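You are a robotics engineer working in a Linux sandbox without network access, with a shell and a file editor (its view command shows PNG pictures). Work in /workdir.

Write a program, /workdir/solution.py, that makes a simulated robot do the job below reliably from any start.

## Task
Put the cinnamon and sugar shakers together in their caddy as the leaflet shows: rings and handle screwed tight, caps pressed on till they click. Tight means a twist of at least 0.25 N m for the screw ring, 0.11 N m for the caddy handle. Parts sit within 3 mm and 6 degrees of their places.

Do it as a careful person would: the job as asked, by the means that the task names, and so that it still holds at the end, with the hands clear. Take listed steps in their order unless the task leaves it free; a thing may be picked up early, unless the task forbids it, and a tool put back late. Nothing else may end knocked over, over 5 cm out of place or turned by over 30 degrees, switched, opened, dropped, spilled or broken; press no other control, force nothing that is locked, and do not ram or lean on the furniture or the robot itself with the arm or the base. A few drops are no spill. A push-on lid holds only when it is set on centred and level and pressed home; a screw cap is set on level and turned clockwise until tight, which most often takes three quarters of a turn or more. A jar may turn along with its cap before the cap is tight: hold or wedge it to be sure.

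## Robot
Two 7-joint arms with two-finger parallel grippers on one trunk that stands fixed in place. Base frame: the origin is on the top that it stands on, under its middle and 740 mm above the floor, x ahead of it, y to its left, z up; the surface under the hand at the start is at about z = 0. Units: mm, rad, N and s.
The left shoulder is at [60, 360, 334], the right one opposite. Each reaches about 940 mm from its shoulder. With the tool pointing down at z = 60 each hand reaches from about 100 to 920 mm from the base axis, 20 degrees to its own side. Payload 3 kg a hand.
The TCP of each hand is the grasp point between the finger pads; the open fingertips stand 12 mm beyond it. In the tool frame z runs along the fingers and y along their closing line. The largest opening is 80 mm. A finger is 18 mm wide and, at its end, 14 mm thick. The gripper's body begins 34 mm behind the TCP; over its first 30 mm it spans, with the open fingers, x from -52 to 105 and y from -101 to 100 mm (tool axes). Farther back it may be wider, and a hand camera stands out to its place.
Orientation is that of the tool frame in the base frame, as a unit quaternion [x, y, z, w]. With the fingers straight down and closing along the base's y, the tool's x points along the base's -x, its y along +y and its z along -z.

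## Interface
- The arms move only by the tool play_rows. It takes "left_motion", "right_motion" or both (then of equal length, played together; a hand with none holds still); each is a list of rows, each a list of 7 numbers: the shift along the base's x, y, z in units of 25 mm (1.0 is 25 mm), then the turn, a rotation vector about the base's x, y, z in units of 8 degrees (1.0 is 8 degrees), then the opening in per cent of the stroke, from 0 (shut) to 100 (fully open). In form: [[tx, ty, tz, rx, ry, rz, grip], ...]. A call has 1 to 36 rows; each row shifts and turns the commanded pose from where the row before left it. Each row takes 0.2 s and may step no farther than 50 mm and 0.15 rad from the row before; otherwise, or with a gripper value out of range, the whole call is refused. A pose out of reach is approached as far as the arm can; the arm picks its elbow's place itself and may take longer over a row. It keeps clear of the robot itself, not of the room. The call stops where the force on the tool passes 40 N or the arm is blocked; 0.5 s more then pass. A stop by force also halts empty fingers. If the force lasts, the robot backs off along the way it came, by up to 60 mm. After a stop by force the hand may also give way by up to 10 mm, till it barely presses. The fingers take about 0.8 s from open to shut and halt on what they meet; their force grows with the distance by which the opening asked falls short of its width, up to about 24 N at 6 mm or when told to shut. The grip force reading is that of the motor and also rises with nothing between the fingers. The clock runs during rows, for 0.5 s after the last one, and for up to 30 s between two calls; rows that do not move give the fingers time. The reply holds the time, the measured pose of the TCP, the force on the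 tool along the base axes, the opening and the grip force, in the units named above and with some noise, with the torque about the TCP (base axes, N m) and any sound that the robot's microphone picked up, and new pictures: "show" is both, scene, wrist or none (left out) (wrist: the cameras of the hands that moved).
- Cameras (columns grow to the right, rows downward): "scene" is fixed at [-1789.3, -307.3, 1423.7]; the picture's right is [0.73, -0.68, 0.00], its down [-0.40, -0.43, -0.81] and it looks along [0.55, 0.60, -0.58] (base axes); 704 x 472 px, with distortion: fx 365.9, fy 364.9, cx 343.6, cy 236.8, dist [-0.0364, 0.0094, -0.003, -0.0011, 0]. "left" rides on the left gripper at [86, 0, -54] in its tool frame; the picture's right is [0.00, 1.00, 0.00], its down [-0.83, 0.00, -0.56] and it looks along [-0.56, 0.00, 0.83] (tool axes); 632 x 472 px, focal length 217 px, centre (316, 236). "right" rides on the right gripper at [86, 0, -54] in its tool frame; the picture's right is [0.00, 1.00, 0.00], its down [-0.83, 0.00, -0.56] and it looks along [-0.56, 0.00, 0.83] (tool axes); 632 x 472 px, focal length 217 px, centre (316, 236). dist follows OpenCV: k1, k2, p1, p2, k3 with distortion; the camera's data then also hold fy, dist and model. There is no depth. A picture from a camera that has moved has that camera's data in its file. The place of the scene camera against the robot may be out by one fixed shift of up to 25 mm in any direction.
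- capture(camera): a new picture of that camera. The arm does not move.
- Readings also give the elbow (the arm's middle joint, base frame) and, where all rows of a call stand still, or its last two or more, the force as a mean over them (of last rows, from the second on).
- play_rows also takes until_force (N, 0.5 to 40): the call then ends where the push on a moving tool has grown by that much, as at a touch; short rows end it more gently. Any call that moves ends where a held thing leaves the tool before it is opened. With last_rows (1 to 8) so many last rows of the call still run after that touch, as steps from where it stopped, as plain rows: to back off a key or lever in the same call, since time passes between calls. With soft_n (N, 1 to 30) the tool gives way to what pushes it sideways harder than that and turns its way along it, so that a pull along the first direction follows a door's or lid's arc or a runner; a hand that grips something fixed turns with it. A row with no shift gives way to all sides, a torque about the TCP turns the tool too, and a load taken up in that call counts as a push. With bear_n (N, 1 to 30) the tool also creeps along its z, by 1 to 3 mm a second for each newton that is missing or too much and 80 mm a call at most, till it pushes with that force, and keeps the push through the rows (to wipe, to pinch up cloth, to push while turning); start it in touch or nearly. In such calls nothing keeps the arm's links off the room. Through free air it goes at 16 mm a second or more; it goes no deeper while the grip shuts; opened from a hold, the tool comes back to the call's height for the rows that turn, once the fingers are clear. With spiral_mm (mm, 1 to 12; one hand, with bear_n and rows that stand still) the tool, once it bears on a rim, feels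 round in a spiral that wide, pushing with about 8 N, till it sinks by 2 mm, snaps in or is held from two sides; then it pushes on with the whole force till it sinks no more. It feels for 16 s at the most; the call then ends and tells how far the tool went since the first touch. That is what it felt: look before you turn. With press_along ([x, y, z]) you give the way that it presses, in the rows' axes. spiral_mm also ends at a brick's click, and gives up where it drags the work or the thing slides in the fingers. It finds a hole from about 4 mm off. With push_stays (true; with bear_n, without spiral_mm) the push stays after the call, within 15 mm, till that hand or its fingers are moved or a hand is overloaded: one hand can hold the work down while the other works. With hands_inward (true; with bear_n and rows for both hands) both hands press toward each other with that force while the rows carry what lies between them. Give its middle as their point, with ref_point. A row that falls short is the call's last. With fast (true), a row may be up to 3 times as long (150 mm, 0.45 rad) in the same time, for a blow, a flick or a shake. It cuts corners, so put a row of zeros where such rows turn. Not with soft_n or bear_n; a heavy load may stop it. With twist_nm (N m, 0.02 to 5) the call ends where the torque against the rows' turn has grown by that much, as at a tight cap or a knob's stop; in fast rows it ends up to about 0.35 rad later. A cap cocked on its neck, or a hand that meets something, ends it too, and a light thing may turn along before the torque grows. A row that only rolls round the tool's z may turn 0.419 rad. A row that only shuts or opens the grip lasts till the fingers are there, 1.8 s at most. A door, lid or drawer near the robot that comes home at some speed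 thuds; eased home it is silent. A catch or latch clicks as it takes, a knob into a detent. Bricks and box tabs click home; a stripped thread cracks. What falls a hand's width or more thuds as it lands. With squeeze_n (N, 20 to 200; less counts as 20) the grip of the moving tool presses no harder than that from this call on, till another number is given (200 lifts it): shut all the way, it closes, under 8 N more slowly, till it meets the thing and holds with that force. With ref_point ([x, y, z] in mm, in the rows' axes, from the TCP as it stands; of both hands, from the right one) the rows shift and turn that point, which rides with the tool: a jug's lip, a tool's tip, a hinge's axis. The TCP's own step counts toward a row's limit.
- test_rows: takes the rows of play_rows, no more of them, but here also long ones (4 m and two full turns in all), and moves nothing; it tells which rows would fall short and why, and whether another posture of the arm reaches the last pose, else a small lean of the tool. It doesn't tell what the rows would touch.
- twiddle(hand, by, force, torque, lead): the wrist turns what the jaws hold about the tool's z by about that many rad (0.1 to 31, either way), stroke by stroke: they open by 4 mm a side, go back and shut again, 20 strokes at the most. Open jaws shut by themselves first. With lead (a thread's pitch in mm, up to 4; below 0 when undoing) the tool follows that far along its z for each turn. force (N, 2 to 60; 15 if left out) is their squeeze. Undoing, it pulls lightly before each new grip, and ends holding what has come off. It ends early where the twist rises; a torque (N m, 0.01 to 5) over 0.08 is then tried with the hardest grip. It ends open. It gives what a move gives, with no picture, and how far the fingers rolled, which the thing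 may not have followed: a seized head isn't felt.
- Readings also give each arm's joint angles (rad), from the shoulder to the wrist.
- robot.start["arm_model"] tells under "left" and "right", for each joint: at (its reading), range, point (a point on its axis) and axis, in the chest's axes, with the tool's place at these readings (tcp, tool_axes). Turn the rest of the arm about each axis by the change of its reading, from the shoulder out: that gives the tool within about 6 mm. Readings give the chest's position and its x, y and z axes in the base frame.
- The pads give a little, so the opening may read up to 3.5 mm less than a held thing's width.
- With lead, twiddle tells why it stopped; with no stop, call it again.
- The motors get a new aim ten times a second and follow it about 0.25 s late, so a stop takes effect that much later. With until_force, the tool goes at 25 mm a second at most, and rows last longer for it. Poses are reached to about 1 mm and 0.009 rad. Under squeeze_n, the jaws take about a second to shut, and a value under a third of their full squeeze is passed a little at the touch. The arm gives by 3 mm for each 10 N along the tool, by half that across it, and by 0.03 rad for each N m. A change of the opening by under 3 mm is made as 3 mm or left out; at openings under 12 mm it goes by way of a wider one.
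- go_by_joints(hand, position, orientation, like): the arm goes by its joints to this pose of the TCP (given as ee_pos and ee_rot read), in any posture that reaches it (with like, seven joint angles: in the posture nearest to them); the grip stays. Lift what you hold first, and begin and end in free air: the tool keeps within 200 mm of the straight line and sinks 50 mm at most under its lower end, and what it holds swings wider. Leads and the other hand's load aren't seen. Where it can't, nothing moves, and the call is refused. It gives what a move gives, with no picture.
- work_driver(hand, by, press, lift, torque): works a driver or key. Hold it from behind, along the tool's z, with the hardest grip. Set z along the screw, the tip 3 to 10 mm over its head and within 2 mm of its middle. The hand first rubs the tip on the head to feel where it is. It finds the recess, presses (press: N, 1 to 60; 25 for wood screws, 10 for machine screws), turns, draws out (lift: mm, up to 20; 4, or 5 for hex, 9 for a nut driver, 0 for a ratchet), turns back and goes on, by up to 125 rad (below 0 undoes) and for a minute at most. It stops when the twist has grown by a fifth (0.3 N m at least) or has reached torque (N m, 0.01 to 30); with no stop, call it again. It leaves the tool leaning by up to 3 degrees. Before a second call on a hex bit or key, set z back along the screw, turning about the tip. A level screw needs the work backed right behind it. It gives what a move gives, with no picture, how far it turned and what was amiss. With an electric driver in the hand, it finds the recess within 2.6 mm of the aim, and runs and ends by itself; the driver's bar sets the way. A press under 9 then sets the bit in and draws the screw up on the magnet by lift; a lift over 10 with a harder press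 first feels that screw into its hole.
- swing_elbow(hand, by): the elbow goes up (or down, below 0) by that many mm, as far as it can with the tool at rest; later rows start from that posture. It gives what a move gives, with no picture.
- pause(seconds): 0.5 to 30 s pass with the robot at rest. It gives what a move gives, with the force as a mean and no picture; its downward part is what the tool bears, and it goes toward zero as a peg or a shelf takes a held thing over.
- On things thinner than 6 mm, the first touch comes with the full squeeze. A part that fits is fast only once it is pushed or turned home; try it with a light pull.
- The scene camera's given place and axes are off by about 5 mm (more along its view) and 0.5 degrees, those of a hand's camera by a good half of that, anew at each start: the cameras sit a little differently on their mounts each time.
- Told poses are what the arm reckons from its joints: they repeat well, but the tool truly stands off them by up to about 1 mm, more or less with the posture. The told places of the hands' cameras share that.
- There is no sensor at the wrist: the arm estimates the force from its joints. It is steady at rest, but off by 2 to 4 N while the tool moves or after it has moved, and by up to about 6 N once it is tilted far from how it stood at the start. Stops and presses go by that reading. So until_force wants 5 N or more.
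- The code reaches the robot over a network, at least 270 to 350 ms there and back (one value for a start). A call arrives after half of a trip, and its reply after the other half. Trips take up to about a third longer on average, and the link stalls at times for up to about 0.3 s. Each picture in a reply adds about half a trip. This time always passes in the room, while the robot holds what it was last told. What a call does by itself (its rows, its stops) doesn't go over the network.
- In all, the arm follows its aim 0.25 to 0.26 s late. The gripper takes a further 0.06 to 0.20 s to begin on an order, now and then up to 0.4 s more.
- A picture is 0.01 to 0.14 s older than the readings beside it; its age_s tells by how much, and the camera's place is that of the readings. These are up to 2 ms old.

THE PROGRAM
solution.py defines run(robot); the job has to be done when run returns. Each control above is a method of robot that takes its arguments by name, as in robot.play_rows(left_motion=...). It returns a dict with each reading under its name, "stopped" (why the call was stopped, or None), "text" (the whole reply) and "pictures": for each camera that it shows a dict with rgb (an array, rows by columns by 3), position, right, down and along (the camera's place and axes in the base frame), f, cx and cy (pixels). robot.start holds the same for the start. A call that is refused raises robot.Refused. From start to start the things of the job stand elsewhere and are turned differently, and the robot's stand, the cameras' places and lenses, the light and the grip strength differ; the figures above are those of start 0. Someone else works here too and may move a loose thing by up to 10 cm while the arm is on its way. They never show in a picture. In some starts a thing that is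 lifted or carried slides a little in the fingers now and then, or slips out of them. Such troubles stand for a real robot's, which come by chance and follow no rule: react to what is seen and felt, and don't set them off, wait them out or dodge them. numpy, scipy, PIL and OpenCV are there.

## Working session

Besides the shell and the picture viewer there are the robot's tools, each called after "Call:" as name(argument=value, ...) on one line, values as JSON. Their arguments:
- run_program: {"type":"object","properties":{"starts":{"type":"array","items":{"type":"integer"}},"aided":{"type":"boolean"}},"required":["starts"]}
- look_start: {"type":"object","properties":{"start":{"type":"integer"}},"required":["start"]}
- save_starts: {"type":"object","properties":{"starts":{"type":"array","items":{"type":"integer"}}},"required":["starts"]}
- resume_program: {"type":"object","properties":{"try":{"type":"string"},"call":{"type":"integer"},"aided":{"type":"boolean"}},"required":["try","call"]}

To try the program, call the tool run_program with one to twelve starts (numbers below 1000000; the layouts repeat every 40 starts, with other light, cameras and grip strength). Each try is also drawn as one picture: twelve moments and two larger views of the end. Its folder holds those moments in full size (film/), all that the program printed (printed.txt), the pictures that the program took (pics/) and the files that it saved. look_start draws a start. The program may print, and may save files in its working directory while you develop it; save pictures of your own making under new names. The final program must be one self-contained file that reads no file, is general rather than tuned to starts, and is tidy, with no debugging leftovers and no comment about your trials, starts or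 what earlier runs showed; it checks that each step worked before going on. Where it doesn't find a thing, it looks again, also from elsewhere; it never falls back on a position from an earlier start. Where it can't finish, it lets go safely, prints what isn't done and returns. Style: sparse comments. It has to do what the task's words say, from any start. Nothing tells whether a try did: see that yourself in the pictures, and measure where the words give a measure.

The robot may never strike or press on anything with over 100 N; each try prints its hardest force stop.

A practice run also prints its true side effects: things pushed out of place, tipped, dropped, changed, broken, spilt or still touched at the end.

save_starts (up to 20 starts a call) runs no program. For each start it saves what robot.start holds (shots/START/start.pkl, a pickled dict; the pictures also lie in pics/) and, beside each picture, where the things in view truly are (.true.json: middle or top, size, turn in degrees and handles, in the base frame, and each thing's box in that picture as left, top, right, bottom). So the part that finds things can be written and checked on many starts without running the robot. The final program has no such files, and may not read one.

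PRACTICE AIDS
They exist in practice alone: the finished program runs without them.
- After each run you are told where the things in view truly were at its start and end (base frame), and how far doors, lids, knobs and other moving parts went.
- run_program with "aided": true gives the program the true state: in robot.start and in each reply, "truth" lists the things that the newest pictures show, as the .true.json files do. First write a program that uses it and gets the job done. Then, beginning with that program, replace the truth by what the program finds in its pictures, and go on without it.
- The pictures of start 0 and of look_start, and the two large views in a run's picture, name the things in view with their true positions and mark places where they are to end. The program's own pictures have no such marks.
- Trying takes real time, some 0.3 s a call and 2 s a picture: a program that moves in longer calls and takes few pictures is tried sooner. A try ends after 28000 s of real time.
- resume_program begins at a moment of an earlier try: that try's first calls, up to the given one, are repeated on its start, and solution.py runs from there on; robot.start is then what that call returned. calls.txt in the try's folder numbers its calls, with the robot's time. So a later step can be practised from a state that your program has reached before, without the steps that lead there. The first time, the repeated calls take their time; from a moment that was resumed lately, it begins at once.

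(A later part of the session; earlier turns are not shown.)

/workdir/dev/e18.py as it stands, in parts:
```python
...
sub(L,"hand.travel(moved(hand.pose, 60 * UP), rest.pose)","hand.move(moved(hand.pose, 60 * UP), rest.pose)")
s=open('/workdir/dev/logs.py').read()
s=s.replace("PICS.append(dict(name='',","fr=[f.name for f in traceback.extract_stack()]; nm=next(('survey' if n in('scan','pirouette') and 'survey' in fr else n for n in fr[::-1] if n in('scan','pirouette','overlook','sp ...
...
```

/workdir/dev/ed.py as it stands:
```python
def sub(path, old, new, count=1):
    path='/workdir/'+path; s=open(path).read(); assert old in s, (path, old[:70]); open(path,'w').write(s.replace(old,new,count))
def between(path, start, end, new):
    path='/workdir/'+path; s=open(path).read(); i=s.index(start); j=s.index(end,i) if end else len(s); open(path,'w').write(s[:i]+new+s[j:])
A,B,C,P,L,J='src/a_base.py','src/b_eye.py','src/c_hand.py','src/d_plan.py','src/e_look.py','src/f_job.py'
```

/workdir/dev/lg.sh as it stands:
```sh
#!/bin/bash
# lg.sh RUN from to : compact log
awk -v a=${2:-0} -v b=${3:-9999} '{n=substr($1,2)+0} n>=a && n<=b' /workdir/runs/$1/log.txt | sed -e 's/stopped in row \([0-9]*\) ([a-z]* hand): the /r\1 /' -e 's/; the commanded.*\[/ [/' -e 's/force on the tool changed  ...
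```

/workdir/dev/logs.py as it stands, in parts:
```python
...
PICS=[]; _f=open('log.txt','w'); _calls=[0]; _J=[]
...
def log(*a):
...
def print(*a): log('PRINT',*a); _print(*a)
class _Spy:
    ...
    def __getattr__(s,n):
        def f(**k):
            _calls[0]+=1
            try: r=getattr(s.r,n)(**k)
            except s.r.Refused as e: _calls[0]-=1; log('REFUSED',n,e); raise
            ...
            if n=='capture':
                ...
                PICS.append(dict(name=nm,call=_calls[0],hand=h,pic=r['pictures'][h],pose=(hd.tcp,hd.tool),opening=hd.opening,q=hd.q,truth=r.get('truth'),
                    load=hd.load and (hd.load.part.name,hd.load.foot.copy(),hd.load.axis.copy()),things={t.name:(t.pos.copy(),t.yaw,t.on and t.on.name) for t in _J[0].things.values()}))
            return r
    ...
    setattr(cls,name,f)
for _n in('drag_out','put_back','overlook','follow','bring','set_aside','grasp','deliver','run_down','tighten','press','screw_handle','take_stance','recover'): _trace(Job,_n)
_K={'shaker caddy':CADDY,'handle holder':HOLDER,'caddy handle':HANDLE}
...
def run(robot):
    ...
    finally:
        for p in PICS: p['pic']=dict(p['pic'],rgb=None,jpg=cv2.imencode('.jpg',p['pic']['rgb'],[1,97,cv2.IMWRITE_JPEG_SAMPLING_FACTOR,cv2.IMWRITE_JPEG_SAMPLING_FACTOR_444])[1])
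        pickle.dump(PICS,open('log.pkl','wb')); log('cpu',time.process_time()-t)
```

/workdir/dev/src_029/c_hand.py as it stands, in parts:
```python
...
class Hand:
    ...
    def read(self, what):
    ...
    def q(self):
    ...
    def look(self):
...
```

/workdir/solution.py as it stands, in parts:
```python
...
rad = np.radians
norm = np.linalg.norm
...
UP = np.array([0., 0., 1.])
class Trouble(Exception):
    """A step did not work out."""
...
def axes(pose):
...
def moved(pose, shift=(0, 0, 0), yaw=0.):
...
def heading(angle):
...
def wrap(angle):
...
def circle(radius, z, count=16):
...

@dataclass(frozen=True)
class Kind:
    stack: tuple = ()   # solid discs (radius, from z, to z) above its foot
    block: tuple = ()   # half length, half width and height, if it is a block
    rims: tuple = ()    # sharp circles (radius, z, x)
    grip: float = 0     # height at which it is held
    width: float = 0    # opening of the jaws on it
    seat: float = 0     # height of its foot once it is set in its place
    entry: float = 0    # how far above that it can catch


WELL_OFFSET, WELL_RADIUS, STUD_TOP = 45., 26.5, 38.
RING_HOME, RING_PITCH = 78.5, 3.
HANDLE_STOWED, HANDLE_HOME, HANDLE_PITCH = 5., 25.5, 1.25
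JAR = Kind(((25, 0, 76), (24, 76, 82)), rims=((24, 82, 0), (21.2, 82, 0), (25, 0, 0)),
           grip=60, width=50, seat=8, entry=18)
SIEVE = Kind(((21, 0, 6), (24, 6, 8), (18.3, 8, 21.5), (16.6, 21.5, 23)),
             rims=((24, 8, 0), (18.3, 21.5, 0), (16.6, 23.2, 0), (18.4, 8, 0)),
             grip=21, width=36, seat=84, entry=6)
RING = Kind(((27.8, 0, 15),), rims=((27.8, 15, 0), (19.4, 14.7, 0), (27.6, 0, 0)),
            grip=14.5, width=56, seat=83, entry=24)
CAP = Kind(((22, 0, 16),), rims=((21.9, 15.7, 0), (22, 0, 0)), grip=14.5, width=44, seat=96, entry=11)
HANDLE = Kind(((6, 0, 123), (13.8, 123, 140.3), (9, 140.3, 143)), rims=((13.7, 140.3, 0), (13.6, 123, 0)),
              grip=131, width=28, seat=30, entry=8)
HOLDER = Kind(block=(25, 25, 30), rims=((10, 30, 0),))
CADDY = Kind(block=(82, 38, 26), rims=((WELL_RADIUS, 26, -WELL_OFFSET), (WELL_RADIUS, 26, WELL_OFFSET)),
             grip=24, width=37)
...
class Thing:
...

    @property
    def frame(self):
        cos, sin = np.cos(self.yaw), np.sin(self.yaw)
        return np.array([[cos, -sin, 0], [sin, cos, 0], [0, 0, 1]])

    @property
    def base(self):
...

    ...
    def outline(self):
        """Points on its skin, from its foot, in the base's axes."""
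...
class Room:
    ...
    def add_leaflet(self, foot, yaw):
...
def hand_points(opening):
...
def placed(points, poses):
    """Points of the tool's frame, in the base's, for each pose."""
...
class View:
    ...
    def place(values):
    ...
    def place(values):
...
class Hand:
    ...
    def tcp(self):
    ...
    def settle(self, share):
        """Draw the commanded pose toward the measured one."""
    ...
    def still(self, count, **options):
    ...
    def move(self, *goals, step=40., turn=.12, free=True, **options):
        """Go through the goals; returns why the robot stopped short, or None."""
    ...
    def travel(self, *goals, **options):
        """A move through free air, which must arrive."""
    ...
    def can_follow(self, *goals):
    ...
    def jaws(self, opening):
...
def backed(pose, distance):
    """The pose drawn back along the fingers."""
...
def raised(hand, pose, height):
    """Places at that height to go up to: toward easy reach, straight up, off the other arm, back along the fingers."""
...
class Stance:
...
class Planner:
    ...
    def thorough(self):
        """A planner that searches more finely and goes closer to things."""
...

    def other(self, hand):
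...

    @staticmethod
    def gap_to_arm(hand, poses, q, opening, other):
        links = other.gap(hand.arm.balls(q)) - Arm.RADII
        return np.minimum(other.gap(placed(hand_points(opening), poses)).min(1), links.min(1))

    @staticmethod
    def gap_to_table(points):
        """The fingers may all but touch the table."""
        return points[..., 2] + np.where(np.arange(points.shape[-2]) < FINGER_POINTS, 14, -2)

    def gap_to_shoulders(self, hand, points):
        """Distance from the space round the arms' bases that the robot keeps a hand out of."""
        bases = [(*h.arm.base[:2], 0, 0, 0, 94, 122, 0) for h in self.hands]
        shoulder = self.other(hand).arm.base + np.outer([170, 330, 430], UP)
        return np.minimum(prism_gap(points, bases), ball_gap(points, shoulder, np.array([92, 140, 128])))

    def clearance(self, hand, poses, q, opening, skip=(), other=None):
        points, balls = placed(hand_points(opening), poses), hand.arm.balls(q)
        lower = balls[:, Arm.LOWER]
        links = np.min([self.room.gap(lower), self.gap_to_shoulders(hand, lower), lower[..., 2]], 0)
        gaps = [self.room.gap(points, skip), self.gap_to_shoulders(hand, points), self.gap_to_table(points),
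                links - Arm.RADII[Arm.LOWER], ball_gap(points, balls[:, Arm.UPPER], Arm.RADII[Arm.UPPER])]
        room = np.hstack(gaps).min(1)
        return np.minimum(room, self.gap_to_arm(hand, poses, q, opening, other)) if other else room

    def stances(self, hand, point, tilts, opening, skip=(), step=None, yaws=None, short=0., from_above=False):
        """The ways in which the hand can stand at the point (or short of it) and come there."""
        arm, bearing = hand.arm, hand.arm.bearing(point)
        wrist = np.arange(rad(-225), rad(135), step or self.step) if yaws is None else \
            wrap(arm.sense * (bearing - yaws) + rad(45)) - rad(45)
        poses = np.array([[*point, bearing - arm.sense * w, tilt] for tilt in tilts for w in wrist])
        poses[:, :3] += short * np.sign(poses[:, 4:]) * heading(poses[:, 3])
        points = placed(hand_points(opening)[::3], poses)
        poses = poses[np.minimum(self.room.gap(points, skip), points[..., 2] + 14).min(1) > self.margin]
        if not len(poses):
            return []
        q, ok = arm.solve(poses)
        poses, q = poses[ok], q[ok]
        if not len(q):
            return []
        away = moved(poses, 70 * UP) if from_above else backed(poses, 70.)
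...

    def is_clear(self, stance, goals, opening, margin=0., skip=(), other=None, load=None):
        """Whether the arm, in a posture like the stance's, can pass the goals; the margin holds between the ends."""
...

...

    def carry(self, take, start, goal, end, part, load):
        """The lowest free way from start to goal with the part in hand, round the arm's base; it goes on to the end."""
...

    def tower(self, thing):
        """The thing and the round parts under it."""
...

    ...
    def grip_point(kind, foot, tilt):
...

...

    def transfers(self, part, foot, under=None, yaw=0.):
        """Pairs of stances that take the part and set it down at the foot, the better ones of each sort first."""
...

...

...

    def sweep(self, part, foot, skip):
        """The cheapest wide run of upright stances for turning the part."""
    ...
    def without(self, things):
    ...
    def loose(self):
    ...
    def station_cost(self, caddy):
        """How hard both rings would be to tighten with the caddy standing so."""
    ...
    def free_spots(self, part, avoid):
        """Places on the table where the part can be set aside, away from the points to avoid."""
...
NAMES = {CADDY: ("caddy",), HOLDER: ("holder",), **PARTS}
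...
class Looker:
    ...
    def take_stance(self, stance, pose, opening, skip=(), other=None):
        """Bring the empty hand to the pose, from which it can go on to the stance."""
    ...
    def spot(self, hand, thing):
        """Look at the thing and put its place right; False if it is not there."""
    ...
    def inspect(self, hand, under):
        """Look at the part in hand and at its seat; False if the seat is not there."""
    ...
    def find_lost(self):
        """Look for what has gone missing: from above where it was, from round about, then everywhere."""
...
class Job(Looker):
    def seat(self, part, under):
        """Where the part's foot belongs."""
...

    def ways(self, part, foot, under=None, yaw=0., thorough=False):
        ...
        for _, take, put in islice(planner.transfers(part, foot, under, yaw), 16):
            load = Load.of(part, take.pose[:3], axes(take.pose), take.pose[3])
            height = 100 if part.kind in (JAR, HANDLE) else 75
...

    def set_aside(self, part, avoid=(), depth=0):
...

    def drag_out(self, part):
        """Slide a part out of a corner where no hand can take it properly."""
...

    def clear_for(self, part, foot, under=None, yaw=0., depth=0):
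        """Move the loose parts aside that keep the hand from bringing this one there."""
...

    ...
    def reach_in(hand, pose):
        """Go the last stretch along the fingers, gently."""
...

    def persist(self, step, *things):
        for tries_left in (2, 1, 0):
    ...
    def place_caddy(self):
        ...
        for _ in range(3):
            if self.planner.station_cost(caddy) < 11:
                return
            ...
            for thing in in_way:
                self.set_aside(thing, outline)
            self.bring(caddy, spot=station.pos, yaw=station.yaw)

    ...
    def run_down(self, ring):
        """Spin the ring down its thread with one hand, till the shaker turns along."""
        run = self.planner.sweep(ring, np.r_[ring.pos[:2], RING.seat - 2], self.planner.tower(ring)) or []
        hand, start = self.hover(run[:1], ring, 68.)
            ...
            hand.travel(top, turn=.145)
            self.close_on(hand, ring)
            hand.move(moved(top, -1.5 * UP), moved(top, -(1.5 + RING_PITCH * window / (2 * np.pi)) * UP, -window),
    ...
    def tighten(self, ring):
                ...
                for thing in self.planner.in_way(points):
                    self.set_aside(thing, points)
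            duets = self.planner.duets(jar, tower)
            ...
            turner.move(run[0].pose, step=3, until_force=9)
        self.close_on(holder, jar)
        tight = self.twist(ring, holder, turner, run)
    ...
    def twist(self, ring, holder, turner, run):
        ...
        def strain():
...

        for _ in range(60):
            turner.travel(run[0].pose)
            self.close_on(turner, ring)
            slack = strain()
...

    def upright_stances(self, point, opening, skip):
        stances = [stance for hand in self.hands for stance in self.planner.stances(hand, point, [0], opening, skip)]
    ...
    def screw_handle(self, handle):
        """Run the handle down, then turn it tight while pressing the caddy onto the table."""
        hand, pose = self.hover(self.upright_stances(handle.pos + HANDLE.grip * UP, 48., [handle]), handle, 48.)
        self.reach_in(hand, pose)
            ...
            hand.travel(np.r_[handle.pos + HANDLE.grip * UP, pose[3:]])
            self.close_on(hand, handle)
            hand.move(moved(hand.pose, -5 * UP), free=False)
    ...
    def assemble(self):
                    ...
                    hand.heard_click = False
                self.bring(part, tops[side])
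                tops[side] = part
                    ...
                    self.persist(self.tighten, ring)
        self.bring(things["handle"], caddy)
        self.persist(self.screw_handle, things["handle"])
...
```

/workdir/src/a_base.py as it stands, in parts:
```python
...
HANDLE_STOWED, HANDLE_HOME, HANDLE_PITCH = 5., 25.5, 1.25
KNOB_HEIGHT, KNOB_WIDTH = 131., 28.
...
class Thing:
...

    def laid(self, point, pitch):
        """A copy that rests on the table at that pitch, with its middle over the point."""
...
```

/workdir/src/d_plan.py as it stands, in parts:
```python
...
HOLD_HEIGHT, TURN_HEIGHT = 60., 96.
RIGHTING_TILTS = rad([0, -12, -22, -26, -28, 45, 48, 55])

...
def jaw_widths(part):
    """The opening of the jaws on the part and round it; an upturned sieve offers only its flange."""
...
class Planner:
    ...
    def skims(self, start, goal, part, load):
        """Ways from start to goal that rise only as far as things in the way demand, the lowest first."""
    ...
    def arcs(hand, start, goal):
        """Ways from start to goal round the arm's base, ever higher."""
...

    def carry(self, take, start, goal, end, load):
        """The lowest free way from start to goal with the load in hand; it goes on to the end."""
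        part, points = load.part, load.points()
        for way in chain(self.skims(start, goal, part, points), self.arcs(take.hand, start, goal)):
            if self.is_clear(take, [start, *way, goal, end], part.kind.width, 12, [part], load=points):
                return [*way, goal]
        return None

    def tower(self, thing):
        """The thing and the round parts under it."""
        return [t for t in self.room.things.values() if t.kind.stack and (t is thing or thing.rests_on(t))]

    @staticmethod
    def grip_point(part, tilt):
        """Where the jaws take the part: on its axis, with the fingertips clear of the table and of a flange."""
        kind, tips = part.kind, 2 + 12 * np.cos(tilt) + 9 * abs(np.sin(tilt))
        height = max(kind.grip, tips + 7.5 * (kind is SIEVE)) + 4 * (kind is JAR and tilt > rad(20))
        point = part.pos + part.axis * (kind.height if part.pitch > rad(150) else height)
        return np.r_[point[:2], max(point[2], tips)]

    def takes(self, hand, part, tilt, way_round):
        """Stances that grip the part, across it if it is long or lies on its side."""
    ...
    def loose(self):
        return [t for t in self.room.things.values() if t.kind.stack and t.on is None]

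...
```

```bash
cd /workdir && cat > dev/e20.py <<'EOF'
from ed import *
between(P,'@dataclass\nclass Load:','@dataclass\nclass Stance:','''@dataclass
class Load:
    """A part in the jaws: its foot and its axis in the tool's frame, and how it and the tool stood at the grip."""
    part: Thing
    foot: np.ndarray
    axis: np.ndarray
    origin: Thing
    taken: np.ndarray

    @classmethod
    def of(cls, part, pose):
        tool = axes(pose)
        return cls(part, (part.pos - pose[:3]) @ tool * [1, 0, 1], part.axis @ tool * [1, 0, 1], copy(part), pose.copy())

    def pose(self, foot, yaw, tilt):
        """The tool's pose at that yaw and tilt which puts the part's foot there."""
        pose = np.r_[foot, yaw, tilt]
        return moved(pose, -axes(pose) @ self.foot)

    def points(self):
        """Points on the part's skin in the tool's frame."""
        return self.origin.outline() @ axes(self.taken) + self.foot


''')
between(P,'    def carry(self, take','    def tower(self','''    def carry(self, take, start, goal, end, load):
        """The lowest free way from start to goal with the load in hand; it goes on to the end."""
        part, points = load.part, load.points()
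        for way in chain(self.skims(start, goal, part, points), self.arcs(take.hand, start, goal)):
            if self.is_clear(take, [start, *way, goal, end], part.kind.width, 12, [part], load=points):
                return [start, *way, goal]
        return None

    def route(self, take, put, part, goal):
        """The way from one stance to a place near the other, from which the camera sees both part and seat."""
        load, entry = Load.of(part, take.pose), part.kind.entry if goal.on else 0
        start, end = moved(take.pose, part.lift * UP), moved(put.pose, (entry + 7) * UP)
        rise = 13 if part.kind is JAR or not goal.on else 23
        for height, back in ((rise, 40), (rise, 0), (rise + 25, 40), (rise + 70, 0)):
            above = moved(end, height * UP)
            hover = moved(above, back * bool(goal.on) * heading(put.pose[3]))
            if self.is_clear(put, [hover, above, end], part.kind.width, 8, [part], load=load.points()):
                return self.carry(take, start, hover, above, load)
        return None

''')
between(P,'        load = Load.of(part, take.pose[:3]','    def transfers','''        tilt = take.pose[4] + way_round * (part.pitch - goal.pitch)
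        short, _, z, _, _ = Load.of(part, take.pose).pose(goal.pos * UP, 0., tilt)
        return self.stances(take.hand, np.r_[goal.pos[:2], z], [tilt], jaw_widths(part)[1],
                            [part, *(self.tower(goal.on) if goal.on else ())], short=short,
                            yaws=goal.yaw + rad([90, 270]) if part.kind is CADDY else None)

''')
sub(P,"RIGHTING_TILTS = ","RIGHTING, RIGHTING_TILTS = rad(82), ")
sub(P,"if t.kind.stack and t.on is None]","if t.kind.stack and t.kind is not HANDLE and t.on is None]")
sub(A,'''    def laid(self, point''','''    @property
    def lift(self):
        """How far it has to rise before it may move sideways."""
        return 18 + (0 if self.on is None else 25 if self.on.kind is HOLDER else self.kind.entry)

    def laid(self, point''')

between(J,'    def seat(self','    def drag_out','''    @staticmethod
    def seat(part, under):
        """The part as it is to stand on the other."""
        foot = np.r_[under.pos[:2], part.kind.seat]
        if part.kind is JAR:
            foot += (1 if part.name.startswith("sugar") else -1) * WELL_OFFSET * heading(under.yaw)
        return Thing(part.name, part.kind, foot, on=under)

    def spots(self, part, avoid):
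        """The part as it may be set down on the table: upright, or as near to that as one turn of the wrist gets it."""
        height = part.laid(part.pos, pitch := max(0., part.pitch - RIGHTING)).pos[2]
        return [Thing(part.name, part.kind, spot + height * UP, 0., pitch) for spot in self.planner.free_spots(part, avoid)]

    def approach(self, part, goals, failed):
        """Hover over the part in a stance from which it can be brought to one of the goals."""
        for planner, options in ((self.planner, goals), (self.planner.thorough(), goals[:3])):
            for goal in options:
                for _, take, put in islice(planner.transfers(part, goal), 16):
                    if sum(norm((take.pose - pose) * [1, 1, 1, 30, 30]) < 10 for pose in failed) > 1:
                        continue
                    way = planner.route(take, put, part, goal)
                    if (way and self.take_stance(take, backed(take.pose, 70.), jaw_widths(part)[1])
                            and take.hand.can_follow(take.pose, *way[:-1:len(way) // 10 + 1], way[-1], put.pose)):
                        return take, put, goal, way
        return None

    def bring(self, part, place=None, avoid=(), depth=0):
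        """Take the part and set it in its place or, without one, aside. A fallen part is stood up first."""
        detours, failed = 0, []
        for _ in range(16):
            self.find_lost()
            fallen = part.pitch and part.kind is not HANDLE
            goals = self.spots(part, avoid) if fallen or not place else [self.seat(part, place.on) if place.on else place]
            try:
                plan = self.approach(part, goals, failed)
                if plan and self.grasp(part, plan[0]) and self.deliver(part, *plan[1:]) and not fallen:
                    return
            except Trouble as trouble:
                print(f"Trying again with the {part.name}: {trouble}")
                failed += [hand.load.taken if hand.load else hand.pose for hand in self.hands]
                self.recover()
                continue
            if not plan:
                detours += 1
                if depth + detours > 3 or not goals:
                    break
                if not self.clear_for(part, goals[0], depth):
                    if goals[0].on and part.kind is not HANDLE:
                        self.bring(part, depth=depth + 1)
                    elif part.on or not self.drag_out(part):
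                        break
        raise Trouble(f"the {part.name} could not be brought to its place")

    def clear_for(self, part, goal, depth):
        """Move the loose parts aside that keep the hand from bringing this one to the goal."""
        bare = self.planner.without([t for t in self.planner.loose() if t is not part])
        options = []
        for cost, take, put in bare.transfers(part, goal):
            poses = np.array([take.pose, put.pose, backed(take.pose, 40.)])
            points = placed(hand_points(jaw_widths(part)[1]), poses).reshape(-1, 3)
            in_way = self.planner.in_way(points, part)
            if in_way:
                options.append((cost + 6 * len(in_way), in_way, points))
        _, in_way, points = min(options, key=first_item, default=(0, [], None))
        for thing in in_way:
            self.bring(thing, avoid=np.vstack([points, goal.pos + goal.outline()]), depth=depth + 1)
        return bool(in_way)

''')
between(J,'    def clear_for(self, part, foot','    @staticmethod\n    def reach_in','')
between(J,'    @staticmethod\n    def close_on','    def persist','''    @staticmethod
    def close_on(hand, name, width):
        if abs(hand.jaws(0) + 1 - width) > 3.5:
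            raise Trouble(f"the jaws missed the {name} and stand {hand.opening:.0f} mm apart")

    @staticmethod
    def let_go(hand, opening):
        hand.jaws(opening)
        hand.move(backed(hand.pose, 70.), step=18)

    def grasp(self, part, take):
        """Look once more, then close the jaws on the part; False if it has gone elsewhere."""
        hand, expected = take.hand, copy(part)
        if not self.spot(hand, part):
            return False
        width, opening = jaw_widths(part)
        shift = np.subtract(*[self.planner.grip_point(thing, take.pose[4]) for thing in (part, expected)])
        turned = wrap(part.yaw - expected.yaw) if part.kind.block or part.pitch % np.pi else 0.
        pose = moved(take.pose, shift, turned)
        if (norm(shift) > 12 or abs(turned) > .15 or not self.planner.thorough().is_clear(
                take, [backed(pose, 70.), pose], opening, skip=self.planner.tower(part) + [part])):
            return False
        self.reach_in(hand, pose)
        self.close_on(hand, part.name, width)
        hand.settle(1)
        hand.load = Load.of(part, hand.pose)
        part.on = None
        return True

    @staticmethod
    def unload(hand, goal):
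        """Note that the part has left the hand: into its seat, if it was over that, or else onto the table."""
        load, part, hand.load = hand.load, hand.load.part, None
        part.pos = (hand.tcp + hand.tool @ (load.foot + load.axis * part.kind.height / 2)) * [1, 1, 0]
        part.yaw, part.pitch = load.origin.yaw + hand.pose[3] - load.taken[3], 0.
        if goal.on and norm((part.pos - goal.pos)[:2]) < 15:
            part.pos, part.on = goal.pos.copy(), goal.on

    def check_load(self, hand, goal):
        """Keep track of the part in hand, and make sure that it is still there."""
        part = hand.load.part
        part.pos = hand.tcp + hand.tool @ hand.load.foot
        if hand.opening < .8 * jaw_widths(hand.load.origin)[0] - 2:
            self.unload(hand, goal)
            self.lost.append(part)
            raise Trouble("it slipped out of the fingers")

    def carry(self, hand, goal, *poses, step=24):
        stopped = hand.move(*poses, step=step, turn=.1)
        self.check_load(hand, goal)
        if stopped or norm(hand.tcp - poses[-1][:3]) > 15:
            raise Trouble(stopped or "the way is out of reach")

    def deliver(self, part, put, goal, way):
        """Carry the part along the way and set it down; True if it is then seen to stand there."""
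        hand, under = put.hand, goal.on
        self.carry(hand, goal, np.r_[hand.pose[:2], way[0][2:]], step=10)
        self.carry(hand, goal, *way[1:])
        for _ in range(3):
            if under:
                part.pitch = 0.
                if not self.inspect(hand, under) or norm(self.seat(part, under).pos - goal.pos) > 15:
                    raise Trouble(f"the {under.name} is not where it was")
                goal = self.seat(part, under)
            if self.lower(hand, goal, put.pose):
                break
            self.carry(hand, goal, np.r_[hand.pose[:2], max(way[-1][2], hand.pose[2] + 20), hand.pose[3:]], step=12)
            self.carry(hand, goal, np.r_[way[-1][:2], hand.pose[2:]], step=12)
        else:
            raise Trouble("it does not go into its seat")
        self.release(hand, goal)
        return self.spot(hand, part) and (not under or norm(part.pos - self.seat(part, under).pos) < 4)

    @staticmethod
    def touch_down(hand, pose, enough):
        """Sink toward a little under the pose till the load touches; twice, should it stop above that height."""
        for _ in range(2):
            if hand.tcp[2] > enough:
                hand.move(moved(pose, -6 * UP), step=1.6, until_force=6, free=False)
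                log("touch", hand.tcp - pose[:3])

    def lower(self, hand, goal, stance_pose):
        """Lower the load until it touches; True if it is then in its seat."""
        kind, pose = goal.kind, hand.load.pose(goal.pos, *stance_pose[3:])
        entry = kind.entry if goal.on else 6
        above = np.r_[pose[:2], max(hand.pose[2], pose[2] + entry + 7), pose[3:]]
        self.carry(hand, goal, above, step=14)
        hand.settle(1)
        hand.move(above, moved(pose, (entry + 6) * UP), step=4, until_force=8, free=False)
        self.check_load(hand, goal)
        caught = pose[2] + min(entry / 2, 4.5)
        self.touch_down(hand, pose, caught)
        self.check_load(hand, goal)
        if goal.on and hand.tcp[2] > caught:
            if kind is HANDLE:
                return self.tap_round(hand, goal, pose)
            hand.still(3, bear_n=8, spiral_mm=4, press_along=[0, 0, -1])
            hand.settle(1)
            log("felt", hand.tcp - pose[:3])
            self.check_load(hand, goal)
        return not goal.on or pose[2] - 3 < hand.tcp[2] < caught

    def tap_round(self, hand, goal, pose):
        """Tap the handle's foot on the stud at places round about, till it sinks over it."""
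        top = hand.tcp[2]
        for shift in chain(circle(1.1, 0, 6), circle(2.2, 0, 12), circle(3.3, 0, 18)):
            hand.move(np.r_[hand.pose[:2], top + 3, pose[3:]], np.r_[pose[:2] + shift[:2], top + 3, pose[3:]],
                      step=5, free=False)
            self.touch_down(hand, np.r_[hand.pose[:2], top - HANDLE.entry, pose[3:]], top + 1)
            self.check_load(hand, goal)
            if abs(top - HANDLE.entry - hand.tcp[2]) < 2:
                return True
        return False

    def release(self, hand, goal):
        opening = jaw_widths(hand.load.origin)[1]
        self.unload(hand, goal)
        self.let_go(hand, opening)

    def put_back(self, hand):
        """Return the part in hand to where it was taken from."""
        load, origin = hand.load, hand.load.origin
        start, end = moved(hand.pose, 30 * UP), moved(load.pose(origin.pos, *load.taken[3:]), (origin.lift + 10) * UP)
        way = self.planner.thorough().carry(Stance(hand, hand.pose, hand.q), start, end, end, load)
        self.carry(hand, origin, *(way or [start, raised(hand, start, 300)[0], raised(hand, end, 300)[0], end]))
        self.lower(hand, origin, load.taken)
        self.release(hand, origin)
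        self.spot(hand, load.part)

    def recover(self):
        """Set down whatever is held and draw the hands back, the one that lies flat last."""
        for hand in sorted(self.hands, key=lambda hand: hand.pose[4]):
            try:
                if hand.load:
                    return self.put_back(hand)
            except Trouble:
                if hand.load:
                    hand.move(moved(hand.pose, -hand.pose[2] * UP), step=4, until_force=6)
                    self.lost.append(hand.load.part)
                    return self.release(hand, hand.load.origin)
            if hand.pose[2] < 200:
                hand.jaws(max(hand.grip, hand.opening + 16))
                hand.move(moved(hand.pose, 70 * UP) if hand.pose[4] > 1.1 else backed(hand.pose, 70.), step=18)

''')
sub(J,'''            if self.planner.station_cost(caddy) < 11:''','''            if self.planner.station_cost(caddy) + max(0, -caddy.pos[1] - 220) / 10 < 11:''')
sub(J,'''                self.set_aside(thing, outline)
            self.bring(caddy, spot=station.pos, yaw=station.yaw)''','''                self.bring(thing, avoid=outline)
            self.bring(caddy, station)''')
sub(J,'self.planner.sweep(ring, np.r_[ring.pos[:2], RING.seat - 2], self.planner.tower(ring))','self.planner.sweep(ring, self.planner.tower(ring))')
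sub(J,'self.set_aside(thing, points)','self.bring(thing, avoid=points)')
sub(J,'self.close_on(hand, ring)','self.close_on(hand, ring.name, RING.width)')
sub(J,'self.close_on(turner, ring)','self.close_on(turner, ring.name, RING.width)')
sub(J,'self.close_on(holder, jar)','self.close_on(holder, jar.name, JAR.width)')
sub(J,'self.close_on(hand, handle)','self.close_on(hand, handle.name, KNOB_WIDTH)')
sub(J,'handle.pos + HANDLE.grip * UP','handle.pos + KNOB_HEIGHT * UP',2)
between(J,'        for _ in range(60):\n            turner','    def upright_stances','''        proof = 0
        for _ in range(50):
            turner.travel(run[0].pose)
            self.close_on(turner, ring.name, RING.width)
            slack, twists = strain(), [-1, -1, -1]
            stopped = turner.move(run[-1].pose, turn=.02, twist_nm=.4, free=False)
            log("turn", np.degrees(run[0].pose[3] - turner.pose[3]).round(1), strain() - slack, bool(stopped))
            while stopped and turner.pose[3] > run[-1].pose[3] and max(twists[:-2]) - .03 < twists[-1] < .5:
                turner.move(moved(turner.pose, yaw=-rad(1.2)), free=False)
                twists.append((strain() - slack).mean())
                log("more", strain() - slack)
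            borne = strain()
            turner.jaws(68)
            borne -= strain()
            log("released", borne)
            proof += int(borne.min() > .25 and borne.mean() > .3) + int(borne.min() > .32 and borne.mean() > .38)
            if proof > 1:
                return True
        return False

''')
sub(J,'self.bring(part, tops[side])','self.bring(part, self.seat(part, tops[side]))')
sub(J,'self.bring(things["handle"], caddy)','self.bring(things["handle"], self.seat(things["handle"], caddy))')
sub('dev/logs.py',"'set_aside',","'clear_for','tap_round',")
sub('dev/logs.py',"things={t.name:(t.pos.copy(),t.yaw,t.on and t.on.name) for t","things={t.name:(t.pos.copy(),t.yaw,t.on and t.on.name,t.pitch) for t")
sub('dev/logs.py',"        pickle.dump(PICS,","        J=_J[0]; pickle.dump(dict(leaflets=J.room.leaflets,sheets=J.room.sheets,clutter=np.float32(J.room.clutter),mounts=[h.mount for h in J.hands]),open('room.pkl','wb'))\n        pickle.dump(PICS,")
EOF
cd dev && python3 e20.py && cd .. && python3 --version && cat > dev/resume.py <<'EOF'

def _restore(job,run,call):
    import os,re
    P=pickle.load(open(f'/workdir/runs/{run}/log.pkl','rb')); p=[p for p in P if p['call']<=call+1][-1]
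    K={n:k for k,ns in NAMES.items() for n in ns}; K['handle']=HANDLE
    for n,v in p['things'].items(): job.things[n]=Thing(n,K[n],v[0].copy(),v[1],v[3] if len(v)>3 else 0.)
    for n,v in p['things'].items(): job.things[n].on=job.things.get(v[2])
    if os.path.exists(f'/workdir/runs/{run}/room.pkl'):
        R=pickle.load(open(f'/workdir/runs/{run}/room.pkl','rb')); job.room.leaflets,job.room.sheets,job.room.clutter=R['leaflets'],R['sheets'],R['clutter']
        for h,m in zip(job.hands,R['mounts']): h.mount=m
    else:
        l=next(l for l in open(f'/workdir/runs/{run}/log.txt') if 'mounts' in l); a,b=l.split('mounts')[1].split('leaflets')
        for h,m in zip(job.hands,eval(a,{'array':np.array})): h.mount=m/[1,1,1,57,57,57]
        for x,y,yaw in eval(b): job.room.add_leaflet(np.array([x,y,0])-137*heading(yaw),yaw)
    for h in job.hands: h.grip=h.opening
_init2=Job.__init__
def _i2(self,r):
    if 'arm_model' not in r.start:
        s=pickle.load(open(f'/workdir/shots/{int(RUN.split("start")[1])%40}/start.pkl','rb')); r.start=dict(s,**r.start)
    _init2(self,r); _restore(self,RUN,CALL)
Job.__init__=_i2
Job.assemble=_body
EOF
cat > res.sh <<'EOF'
#!/bin/bash
# res.sh RUN CALL body.py
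cd /workdir; (cat src/*.py dev/logs.py; echo "RUN,CALL='$1',$2"; cat $3 dev/resume.py) > solution.py; python3 -m py_compile solution.py
EOF
chmod +x res.sh; cat > dev/b1.py <<'EOF'
def _body(self):
    h=self.things['handle']; log(h.on and h.on.name,h.pos)
    self.bring(h,self.seat(h,self.things['caddy']))
    self.persist(self.screw_handle,h)
EOF
./res.sh 029_start0 520 dev/b1.py; cat dev/layouts.py | head -50; cat dev/t_plan.py
```

```text
Python 3.13.15
import json,pickle,glob,numpy as np,os
def layout(s):
    T={}
    for c in('scene','left','right'):
        for t in json.load(open(f'/workdir/shots/{s}/pics/000_{c}.true.json'))['things']: T[t['name'],tuple(t['centre'])]=t
    f=f'/workdir/dev/lay{s}.json'
    if os.path.exists(f):
        for t in json.load(open(f)): T[t['name'],tuple(t['centre'])]=t
    return list(T.values())
def fill(M,room,truth):
    K={'shaker caddy':M.CADDY,'handle holder':M.HOLDER,'caddy handle':M.HANDLE}
    n=0
    for t in truth:
        nm=t['name']; c=np.array(t['centre'],float); c[2]=t['foot_top_z'][0]; yaw=np.radians(t['yaw'])
        k=K.get(nm) or {'shaker':M.JAR,'sieve':M.SIEVE,'ring':M.RING,'cap':M.CAP}.get(nm.split()[-1])
        if nm=='screw ring': n+=1; nm=f'ring {n}'
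        if k: room.things[nm]=M.Thing(nm,k,c,yaw)
        elif nm=='leaflet': room.add_leaflet(c*[1,1,0]-96.5*M.heading(yaw+np.pi/2),yaw+np.pi/2)
        elif nm=='fruit dish': room.fixed.append((c[0],c[1],yaw,80,105,0,36,0))
    T=room.things
    if 'caddy handle' in T and 'handle holder' not in T: T['handle holder']=M.Thing('handle holder',M.HOLDER,T['caddy handle'].pos*[1,1,0])
    if 'caddy handle' not in T and 'handle holder' in T: T['caddy handle']=M.Thing('caddy handle',M.HANDLE,T['handle holder'].pos+[0,0,5])
    for a,b in(('caddy handle','handle'),('handle holder','holder'),('shaker caddy','caddy')):
        if a in T: T[b]=T.pop(a); T[b].name=b
import sys,types,pickle,time,numpy as np
sys.path.insert(0,'/workdir/dev'); from layouts import *
M=types.ModuleType('M'); sys.modules['M']=M
exec(''.join(open(f'/workdir/src/{f}.py').read() for f in('a_base','c_hand','d_plan'))+'\nclass Eye: pass\n',M.__dict__)
for s in eval(sys.argv[1]):
    t0=time.time()
    st=pickle.load(open(f'/workdir/shots/{s}/start.pkl','rb')); H=[M.Hand(None,x,st) for x in('left','right')]
    room=M.Room(); fill(M,room,layout(s)); P=M.Planner(room,H); T=room.things
    if 'shaker caddy' not in T: print(s,'no caddy'); continue
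    cad=T['shaker caddy']; out=[]
    wells=[cad.pos+sg*45*M.heading(cad.yaw) for sg in(-1,1)]
    top=[cad,cad]; jars=[]
    def step(name,kind,foot,under):
        if name not in T: T[name]=M.Thing(name,kind,foot,on=under); out.append('?'); return T[name]
        p=T[name]; pr=P.transfers(p,foot,under)
        if pr: c,a,b=pr[0]; out.append(f"{a.hand.side[0]}{round(np.degrees(a.pose[4])) or ''}"+(f"({c:.0f})" if c>6 else ''))
        else: out.append(f'NO{sum(len(P.grasps(h,p,t)) for h in H for t in M.TILTS)}')
        p.pos=foot; p.on=under; return p
    for names,kind in((('cinnamon shaker','sugar shaker'),M.JAR),(('gold sieve','silver sieve'),M.SIEVE),(('ring 1','ring 2'),M.RING),(('brown cap','white cap'),M.CAP)):
        for i,n in enumerate(names):
            top[i]=step(n,kind,wells[i]+M.UP*kind.seat,top[i])
            if kind is M.JAR: jars.append(top[i])
            if kind is M.RING:
                sk=P.tower(top[i]); sw=P.sweep(top[i],top[i].pos,sk); top[i].pos=top[i].pos-4.5*M.UP; d=P.duets(jars[i],sk)
                out.append(f"<{len(sw) if sw else 'NS'} "+(f"{d[0][1].hand.side[0]}{d[0][0]:.0f}x{len(d)}>" if d else 'ND>'))
    step('caddy handle',M.HANDLE,cad.pos+30*M.UP,cad)
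    print(s,cad.pos[:2].astype(int),round(np.degrees(cad.yaw)),' '.join(out),f'{time.time()-t0:.0f}s',flush=True)
```

Call:
resume_program(try="029_start0", call=520, aided=true)

```text
start 0: the program ran to its end; ended at 1325 s after 171 calls; force stops 1, the hardest at 40 N; side effects: none; picture: runs/030_start0/film.png
truly, at the start (base frame, mm): shaker caddy middle [160.0, -85.0, 19.0], turned 173.0 degrees; cinnamon shaker middle [208.0, 18.0, 41.0], turned 31.0 degrees; gold sieve middle [390.0, 230.0, 12.0], turned -134.0 degrees; sugar shaker middle [239.0, 212.0, 41.0], turned 22.0 degrees; silver sieve middle [239.0, -251.0, 12.0], turned 9.0 degrees; screw ring middle [385.0, -143.0, 7.0], turned 73.0 degrees; brown cap middle [303.0, -9.0, 8.0], turned -49.0 degrees; screw ring middle [304.0, 104.0, 7.0], turned 163.0 degrees; white cap middle [297.0, -95.0, 8.0], turned 135.0 degrees; caddy handle middle [269.0, 357.0, 77.0], turned 76.0 degrees; leaflet middle [574.0, -21.0, 133.0], turned -95.0 degrees; candied cherry middle [373.0, -495.0, 14.0], turned 20.0 degrees; candied orange middle [374.0, -563.0, 12.0], turned -15.0 degrees; fruit dish middle [317.0, -530.0, 6.0], turned -90.0 degrees; candied pumpkin strip middle [319.0, -562.0, 11.0], turned 9.0 degrees; candied orange middle [261.0, -497.0, 12.0], turned 18.0 degrees
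truly, at the end (base frame, mm): shaker caddy middle [370.0, 103.0, 19.0], turned -78.0 degrees; cinnamon shaker middle [360.0, 146.0, 49.0], turned -144.0 degrees; sugar shaker middle [379.0, 59.0, 49.0], turned 115.0 degrees; screw ring middle [360.0, 146.0, 86.0], turned 105.0 degrees; brown cap middle [360.0, 146.0, 103.0], turned -19.0 degrees; screw ring middle [379.0, 59.0, 86.0], turned -162.0 degrees; white cap middle [379.0, 60.0, 103.0], turned 177.0 degrees; caddy handle middle [370.0, 103.0, 98.0], turned 47.0 degrees; fruit dish middle [317.0, -1030.0, 6.0], turned -90.0 degrees; candied orange middle [319.0, -1064.0, 12.0], turned 21.0 degrees
Trying again: the handle does not come tight
Trying again: the handle is not where it was
The shakers stand assembled in their caddy.
```

```bash
cd /workdir && dev/lg.sh 030_start0 0 600 200 | grep -v pinpoint? | head -150
```

```text
[0] holder [269.74 357.68 5. ]
[0] BRING handle handle
[0] TAKE_STANCE right:[270. 358. 117.] y-16 t30 
[8] GRASP handle right:[270. 358. 117.] y-16 t30
[9] pinpoint handle 0.82 [269.19 357.47 5. ]
[9] true handle [269. 357. 5.] err [0.2 0.5 0. ] tilt 0 dyaw 0
[12] DELIVER handle right:[399. 99. 142.] y-66 t30 handle 
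[15] load handle 0.47 [ 0. -0.01]
[15] pinpoint caddy 0.75 [399.32 99.75 -0. ]
[15] true handle [400. 99. 69.] err [ 0.2 -0.1 -0.5] tilt 2 dyaw 0
[18] play_rows right [399.5, 100.6, 149.3] [-0.1, 2.7, -0.1] r8 touch []
[18] touch [0.55 0.01 7.8 ]
[19] play_rows right [399.4, 100.5, 149.3] [-1.4, 2.0, 0.7] r3 touch []
[19] touch [ 0.45 -0.09 7.8 ]
[19] TAP_ROUND handle 
[21] play_rows right [400.0, 101.1, 149.1] [-0.8, 4.3, 0.7] r4 touch []
[21] touch [-0.05 0.51 7.8 ]
[23] play_rows right [399.4, 101.4, 149.0] [-1.3, 1.8, 0.8] r5 touch []
[23] touch [-0.1 -0.14 7.7 ]
[25] play_rows right [398.5, 101.3, 149.1] [0.1, 1.9, -0.5] r6 touch []
[25] touch [ 0.1 -0.24 7.8 ]
[27] play_rows right [397.8, 100.7, 149.0] [-0.5, 2.4, -0.3] r5 touch []
[27] touch [-0.05 0.11 7.7 ]
[29] play_rows right [398.3, 100.4, 141.2] [-1.2, 6.6, -0.4] r10 touch []
[29] touch [-0.1 0.77 -0.1 ]
[32] pinpoint handle 0.71 [399.14 98.5 30. ]
[32] true handle [399. 98. 30.] err [0.1 0.5 0. ] tilt 0 dyaw 0
[32] SCREW_HANDLE handle
[32] TAKE_STANCE right:[399. 98. 161.] y98 t0 
[37] pinpoint handle 0.76 [399.05 98.41 30. ]
[37] true handle [399. 98. 30.] err [0. 0.4 0. ] tilt 0 dyaw 0
[40] twiddle [398.3 97.3 158. ] [ 1.63 0.4 -0.71 2.13 0.41 0.74 2.07] 43.7 ['stops so far: 1, the hardest at 40 N', 'fingers rolled: 18.85', 'strokes: 7']
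[41] twiddle right [399.3, 96.5, 157.8] [0.3, 3.2, 0.0] the twist at the wrist rose to the torque asked for []
[41] twiddle [399.3 96.5 157.8] [ 1.18 0.32 -0.25 2.15 0.16 0.69 0.98] 43.0 ['stops so far: 1, the hardest at 40 N', 'fingers rolled: 5.463', 'strokes: 4', 'stopped: the twist at the wrist rose to the
[46] more -0.020000000000000004 [-2.8 -1.3 11.9]
[47] more -0.020000000000000004 [-2.9 -1.4 11.9]
[48] more -0.020000000000000004 [-2.9 -1.5 11.7]
[49] more -0.020000000000000004 [-2.9 -1.4 11.8]
[50] more -0.020000000000000004 [-2.9 -1.3 11.7]
[51] more -0.030000000000000013 [-2.8 -1.3 11.6]
[52] more -0.030000000000000013 [-2.8 -1.4 11.6]
[53] more -0.020000000000000004 [-2.9 -1.4 11.6]
[54] released 0.010000000000000009
[58] more 0.009999999999999981 [-3.6 -1.8 12.3]
[59] more 0.0 [-4.1 -3.1 11.9]
[60] more 0.0 [-4. -2.7 12.1]
[61] more -0.020000000000000018 [-3.9 -2.6 12. ]
[62] more -0.020000000000000018 [-3.8 -2.6 12.1]
[63] more -0.020000000000000018 [-3.8 -2.5 12. ]
[64] more -0.020000000000000018 [-3.8 -2.6 12. ]
[65] more -0.03 [-3.6 -2.5 11.8]
[66] released -0.06
[70] more -0.009999999999999995 [-5.2 -2.7 11.3]
[71] more 0.0 [-5.1 -2.6 11.2]
[72] more -0.009999999999999995 [-5.2 -2.5 11.3]
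[73] more -0.020000000000000004 [-5.2 -2.5 11.2]
[74] more -0.020000000000000004 [-5.3 -2.5 11.1]
[75] more -0.009999999999999995 [-5.2 -2.5 11.1]
[76] more -0.020000000000000004 [-5.1 -2.6 11.2]
[77] more -0.020000000000000004 [-5.2 -2.5 11.1]
[78] released -0.13
[82] more 0.0 [-1. 1.1 -1.1]
[83] more 0.009999999999999995 [-1.1 1.1 -0.9]
[84] more 0.0 [-1.1 1.1 -1. ]
[85] more -0.010000000000000009 [-1.2 1. -1. ]
[86] more -0.010000000000000009 [-1.2 1. -0.9]
[87] more -0.010000000000000009 [-1.2 1. -1. ]
[88] more 0.0 [-1.2 1.1 -1. ]
[89] more -0.010000000000000009 [-1.1 1.1 -1.1]
[90] released -0.05
[94] more -0.010000000000000002 [-0.5 0.2 0.2]
[95] more 0.0 [-0.5 0.1 0.2]
[96] more 0.0 [-0.5 0.1 0.2]
[97] more -0.019999999999999997 [-0.6 0.2 0.2]
[98] more -0.010000000000000002 [-0.6 0.1 0.3]
[99] more -0.010000000000000002 [-0.5 0.2 0.2]
[100] more -0.010000000000000002 [-0.6 0.1 0.4]
[101] more -0.019999999999999997 [-0.5 0.1 0.3]
[102] released 0.010000000000000009
[106] more 0.0 [-0.6 1.9 1. ]
[107] more 0.0 [-0.6 1.8 1. ]
[108] more 0.009999999999999995 [-0.6 1.9 0.9]
[109] more -0.010000000000000009 [-0.6 1.8 1. ]
[110] more 0.0 [-0.6 1.8 0.9]
[111] more -0.010000000000000009 [-0.6 1.9 0.9]
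[112] more -0.010000000000000009 [-0.6 1.9 0.9]
[113] more -0.020000000000000004 [-0.7 1.8 1. ]
[114] released -0.03
[118] more -0.010000000000000009 [-0.7 1.8 0.7]
[119] more 0.0 [-0.7 1.8 0.8]
[120] more 0.0 [-0.5 1.6 0.9]
[121] more -0.020000000000000004 [-0.7 1.8 0.8]
[122] more -0.020000000000000004 [-0.6 1.8 0.9]
[123] more -0.010000000000000009 [-0.5 1.8 0.8]
[124] more -0.010000000000000009 [-0.5 1.7 0.8]
[125] more -0.020000000000000004 [-0.7 1.8 0.8]
[126] released -0.020000000000000004
[130] more -0.010000000000000009 [-0.6 1.8 0.7]
[131] more -0.020000000000000004 [-0.6 1.8 0.9]
[132] more -0.010000000000000009 [-0.6 1.7 0.7]
[133] more -0.010000000000000009 [-0.6 1.7 0.8]
[134] more -0.010000000000000009 [-0.7 1.8 0.9]
[135] more -0.020000000000000004 [-0.6 1.8 0.9]
[136] more -0.020000000000000004 [-0.7 1.8 0.8]
[137] more -0.020000000000000004 [-0.7 1.7 0.8]
[138] released -0.020000000000000004
[138] PRINT Trying again: the handle does not come tight
[138] RECOVER
[140] SCREW_HANDLE handle
[140] TAKE_STANCE right:[399. 98. 156.] y98 t0 
[145] pinpoint handle 0.18 [400.05 104.5 25.5 ]
[145] FOLLOW caddy 
[145] pinpoint caddy 0.6 [369.88 102.7 -0. ]
[145] pinpoint handle 0.68 [369.11 104.12 25.5 ]
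[145] true handle [370. 103. 26.] err [-0.9 1.1 -0.5] tilt 0 dyaw 0
[145] PRINT Trying again: the handle is not where it was
[145] RECOVER
[145] SCREW_HANDLE handle
[145] TAKE_STANCE right:[369. 104. 156.] y101 t0 
[150] pinpoint handle 0.72 [369.14 103.79 25.5 ]
[150] true handle [370. 103. 26.] err [-0.9 0.8 -0.5] tilt 0 dyaw 0
[153] twiddle right [369.5, 103.5, 156.2] [-0.3, 2.0, -0.1] the twist at the wrist rose to the torque asked for []
[153] twiddle [369.5 103.5 156.2] [ 0.94 0.28 0.04 2.19 -0.02 0.67 -0.73] 43.9 ['stops so far: 1, the hardest at 40 N', 'fingers rolled: 0.017', 'strokes: 2', 'stopped: the twist at the wrist rose to 
[157] more 0.12 [-3. -2.6 12.8]
[158] more 0.09 [-3.8 -3.3 9.6]
[159] more 0.14 [-2.8 -2.3 9.9]
[160] more 0.27 [-0.4 2.4 7.6]
[161] more 0.27 [-0.7 -1.9 7. ]
[162] more 0.31 [ 1.2 -0.4 9.2]
[163] more 0.06 [2.4 2.7 7. ]
[164] more 0.12 [0.8 3.2 6.4]
[165] released 0.27
[168] pinpoint handle 0.7 [369.25 103.54 25.5 ]
[168] true handle [370. 103. 26.] err [-0.7 0.5 -0.5] tilt 0 dyaw 0
[168] PRINT The shakers stand assembled in their caddy.
[171] cpu 7.262765519999999
```

View /workdir/runs/030_start0/film.png

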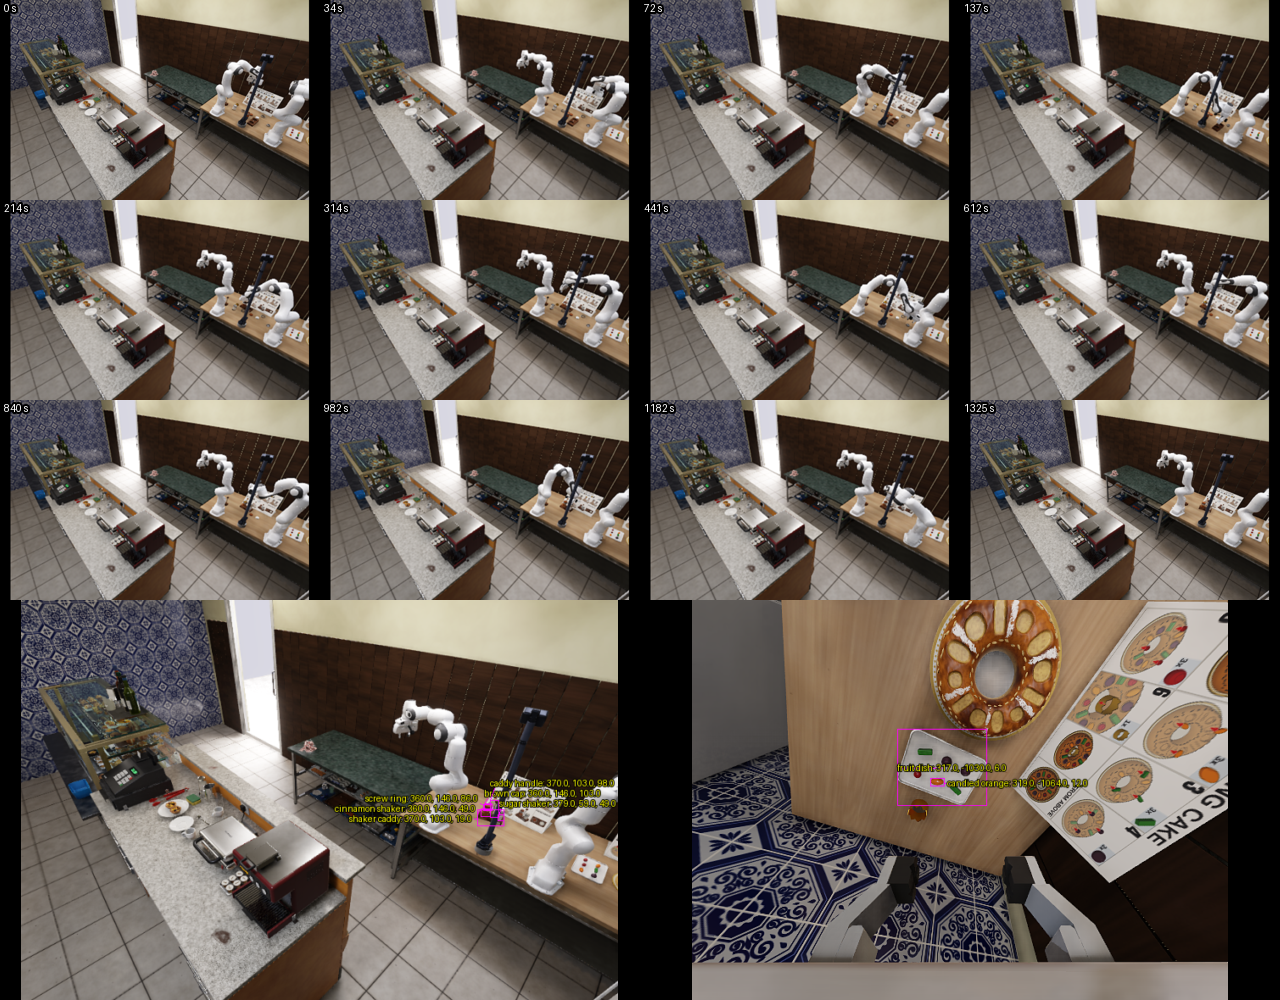

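```bash
cd /workdir && sed -n '556,566p' runs/030_start0/calls.txt; cat > dev/b2.py <<'EOF'
def _body(self):
    handle=self.things['handle']; hand=self.hands[1]; handle.pos[2]=HANDLE_HOME
    pose=hand.pose.copy(); log(pose,hand.q)
    pose[3]=rad(98)
    for _ in range(10):
        hand.travel(np.r_[handle.pos + KNOB_HEIGHT * UP, pose[3:]])
        log('at',hand.tcp,hand.pose,hand.read('wrist_force'),hand.read('ft_torque'),hand.q)
        hand.jaws(0)
        log('closed',hand.tcp,hand.opening,hand.read('wrist_force'),hand.read('ft_torque'))
        hand.move(moved(hand.pose, -5 * UP), free=False)
        log('pressed',hand.tcp,hand.opening,hand.read('wrist_force'),hand.read('ft_torque'))
        for _ in range(2):
            hand.move(moved(hand.pose, yaw=-rad(10)), free=False)
            log('more',hand.tcp,hand.opening,hand.read('wrist_force'),hand.read('ft_torque'),hand.q[6])
        hand.jaws(48); hand.look()
        log('released',hand.tcp,hand.read('wrist_force'),hand.read('ft_torque'),[(t['name'],t['centre'],t['yaw'],t['foot_top_z']) for t in self.readings['truth'] if 'caddy' in t['name']])
EOF
./res.sh 030_start0 41 dev/b2.py
```

```text
556 1052.4 s play_rows
557 1052.7 s capture
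558 1053.9 s play_rows
559 1056.7 s play_rows
560 1122.6 s twiddle
561 1158.8 s twiddle
562 1162.7 s play_rows
563 1163.7 s play_rows
564 1165.1 s play_rows
565 1166.1 s play_rows
566 1167.0 s play_rows
```

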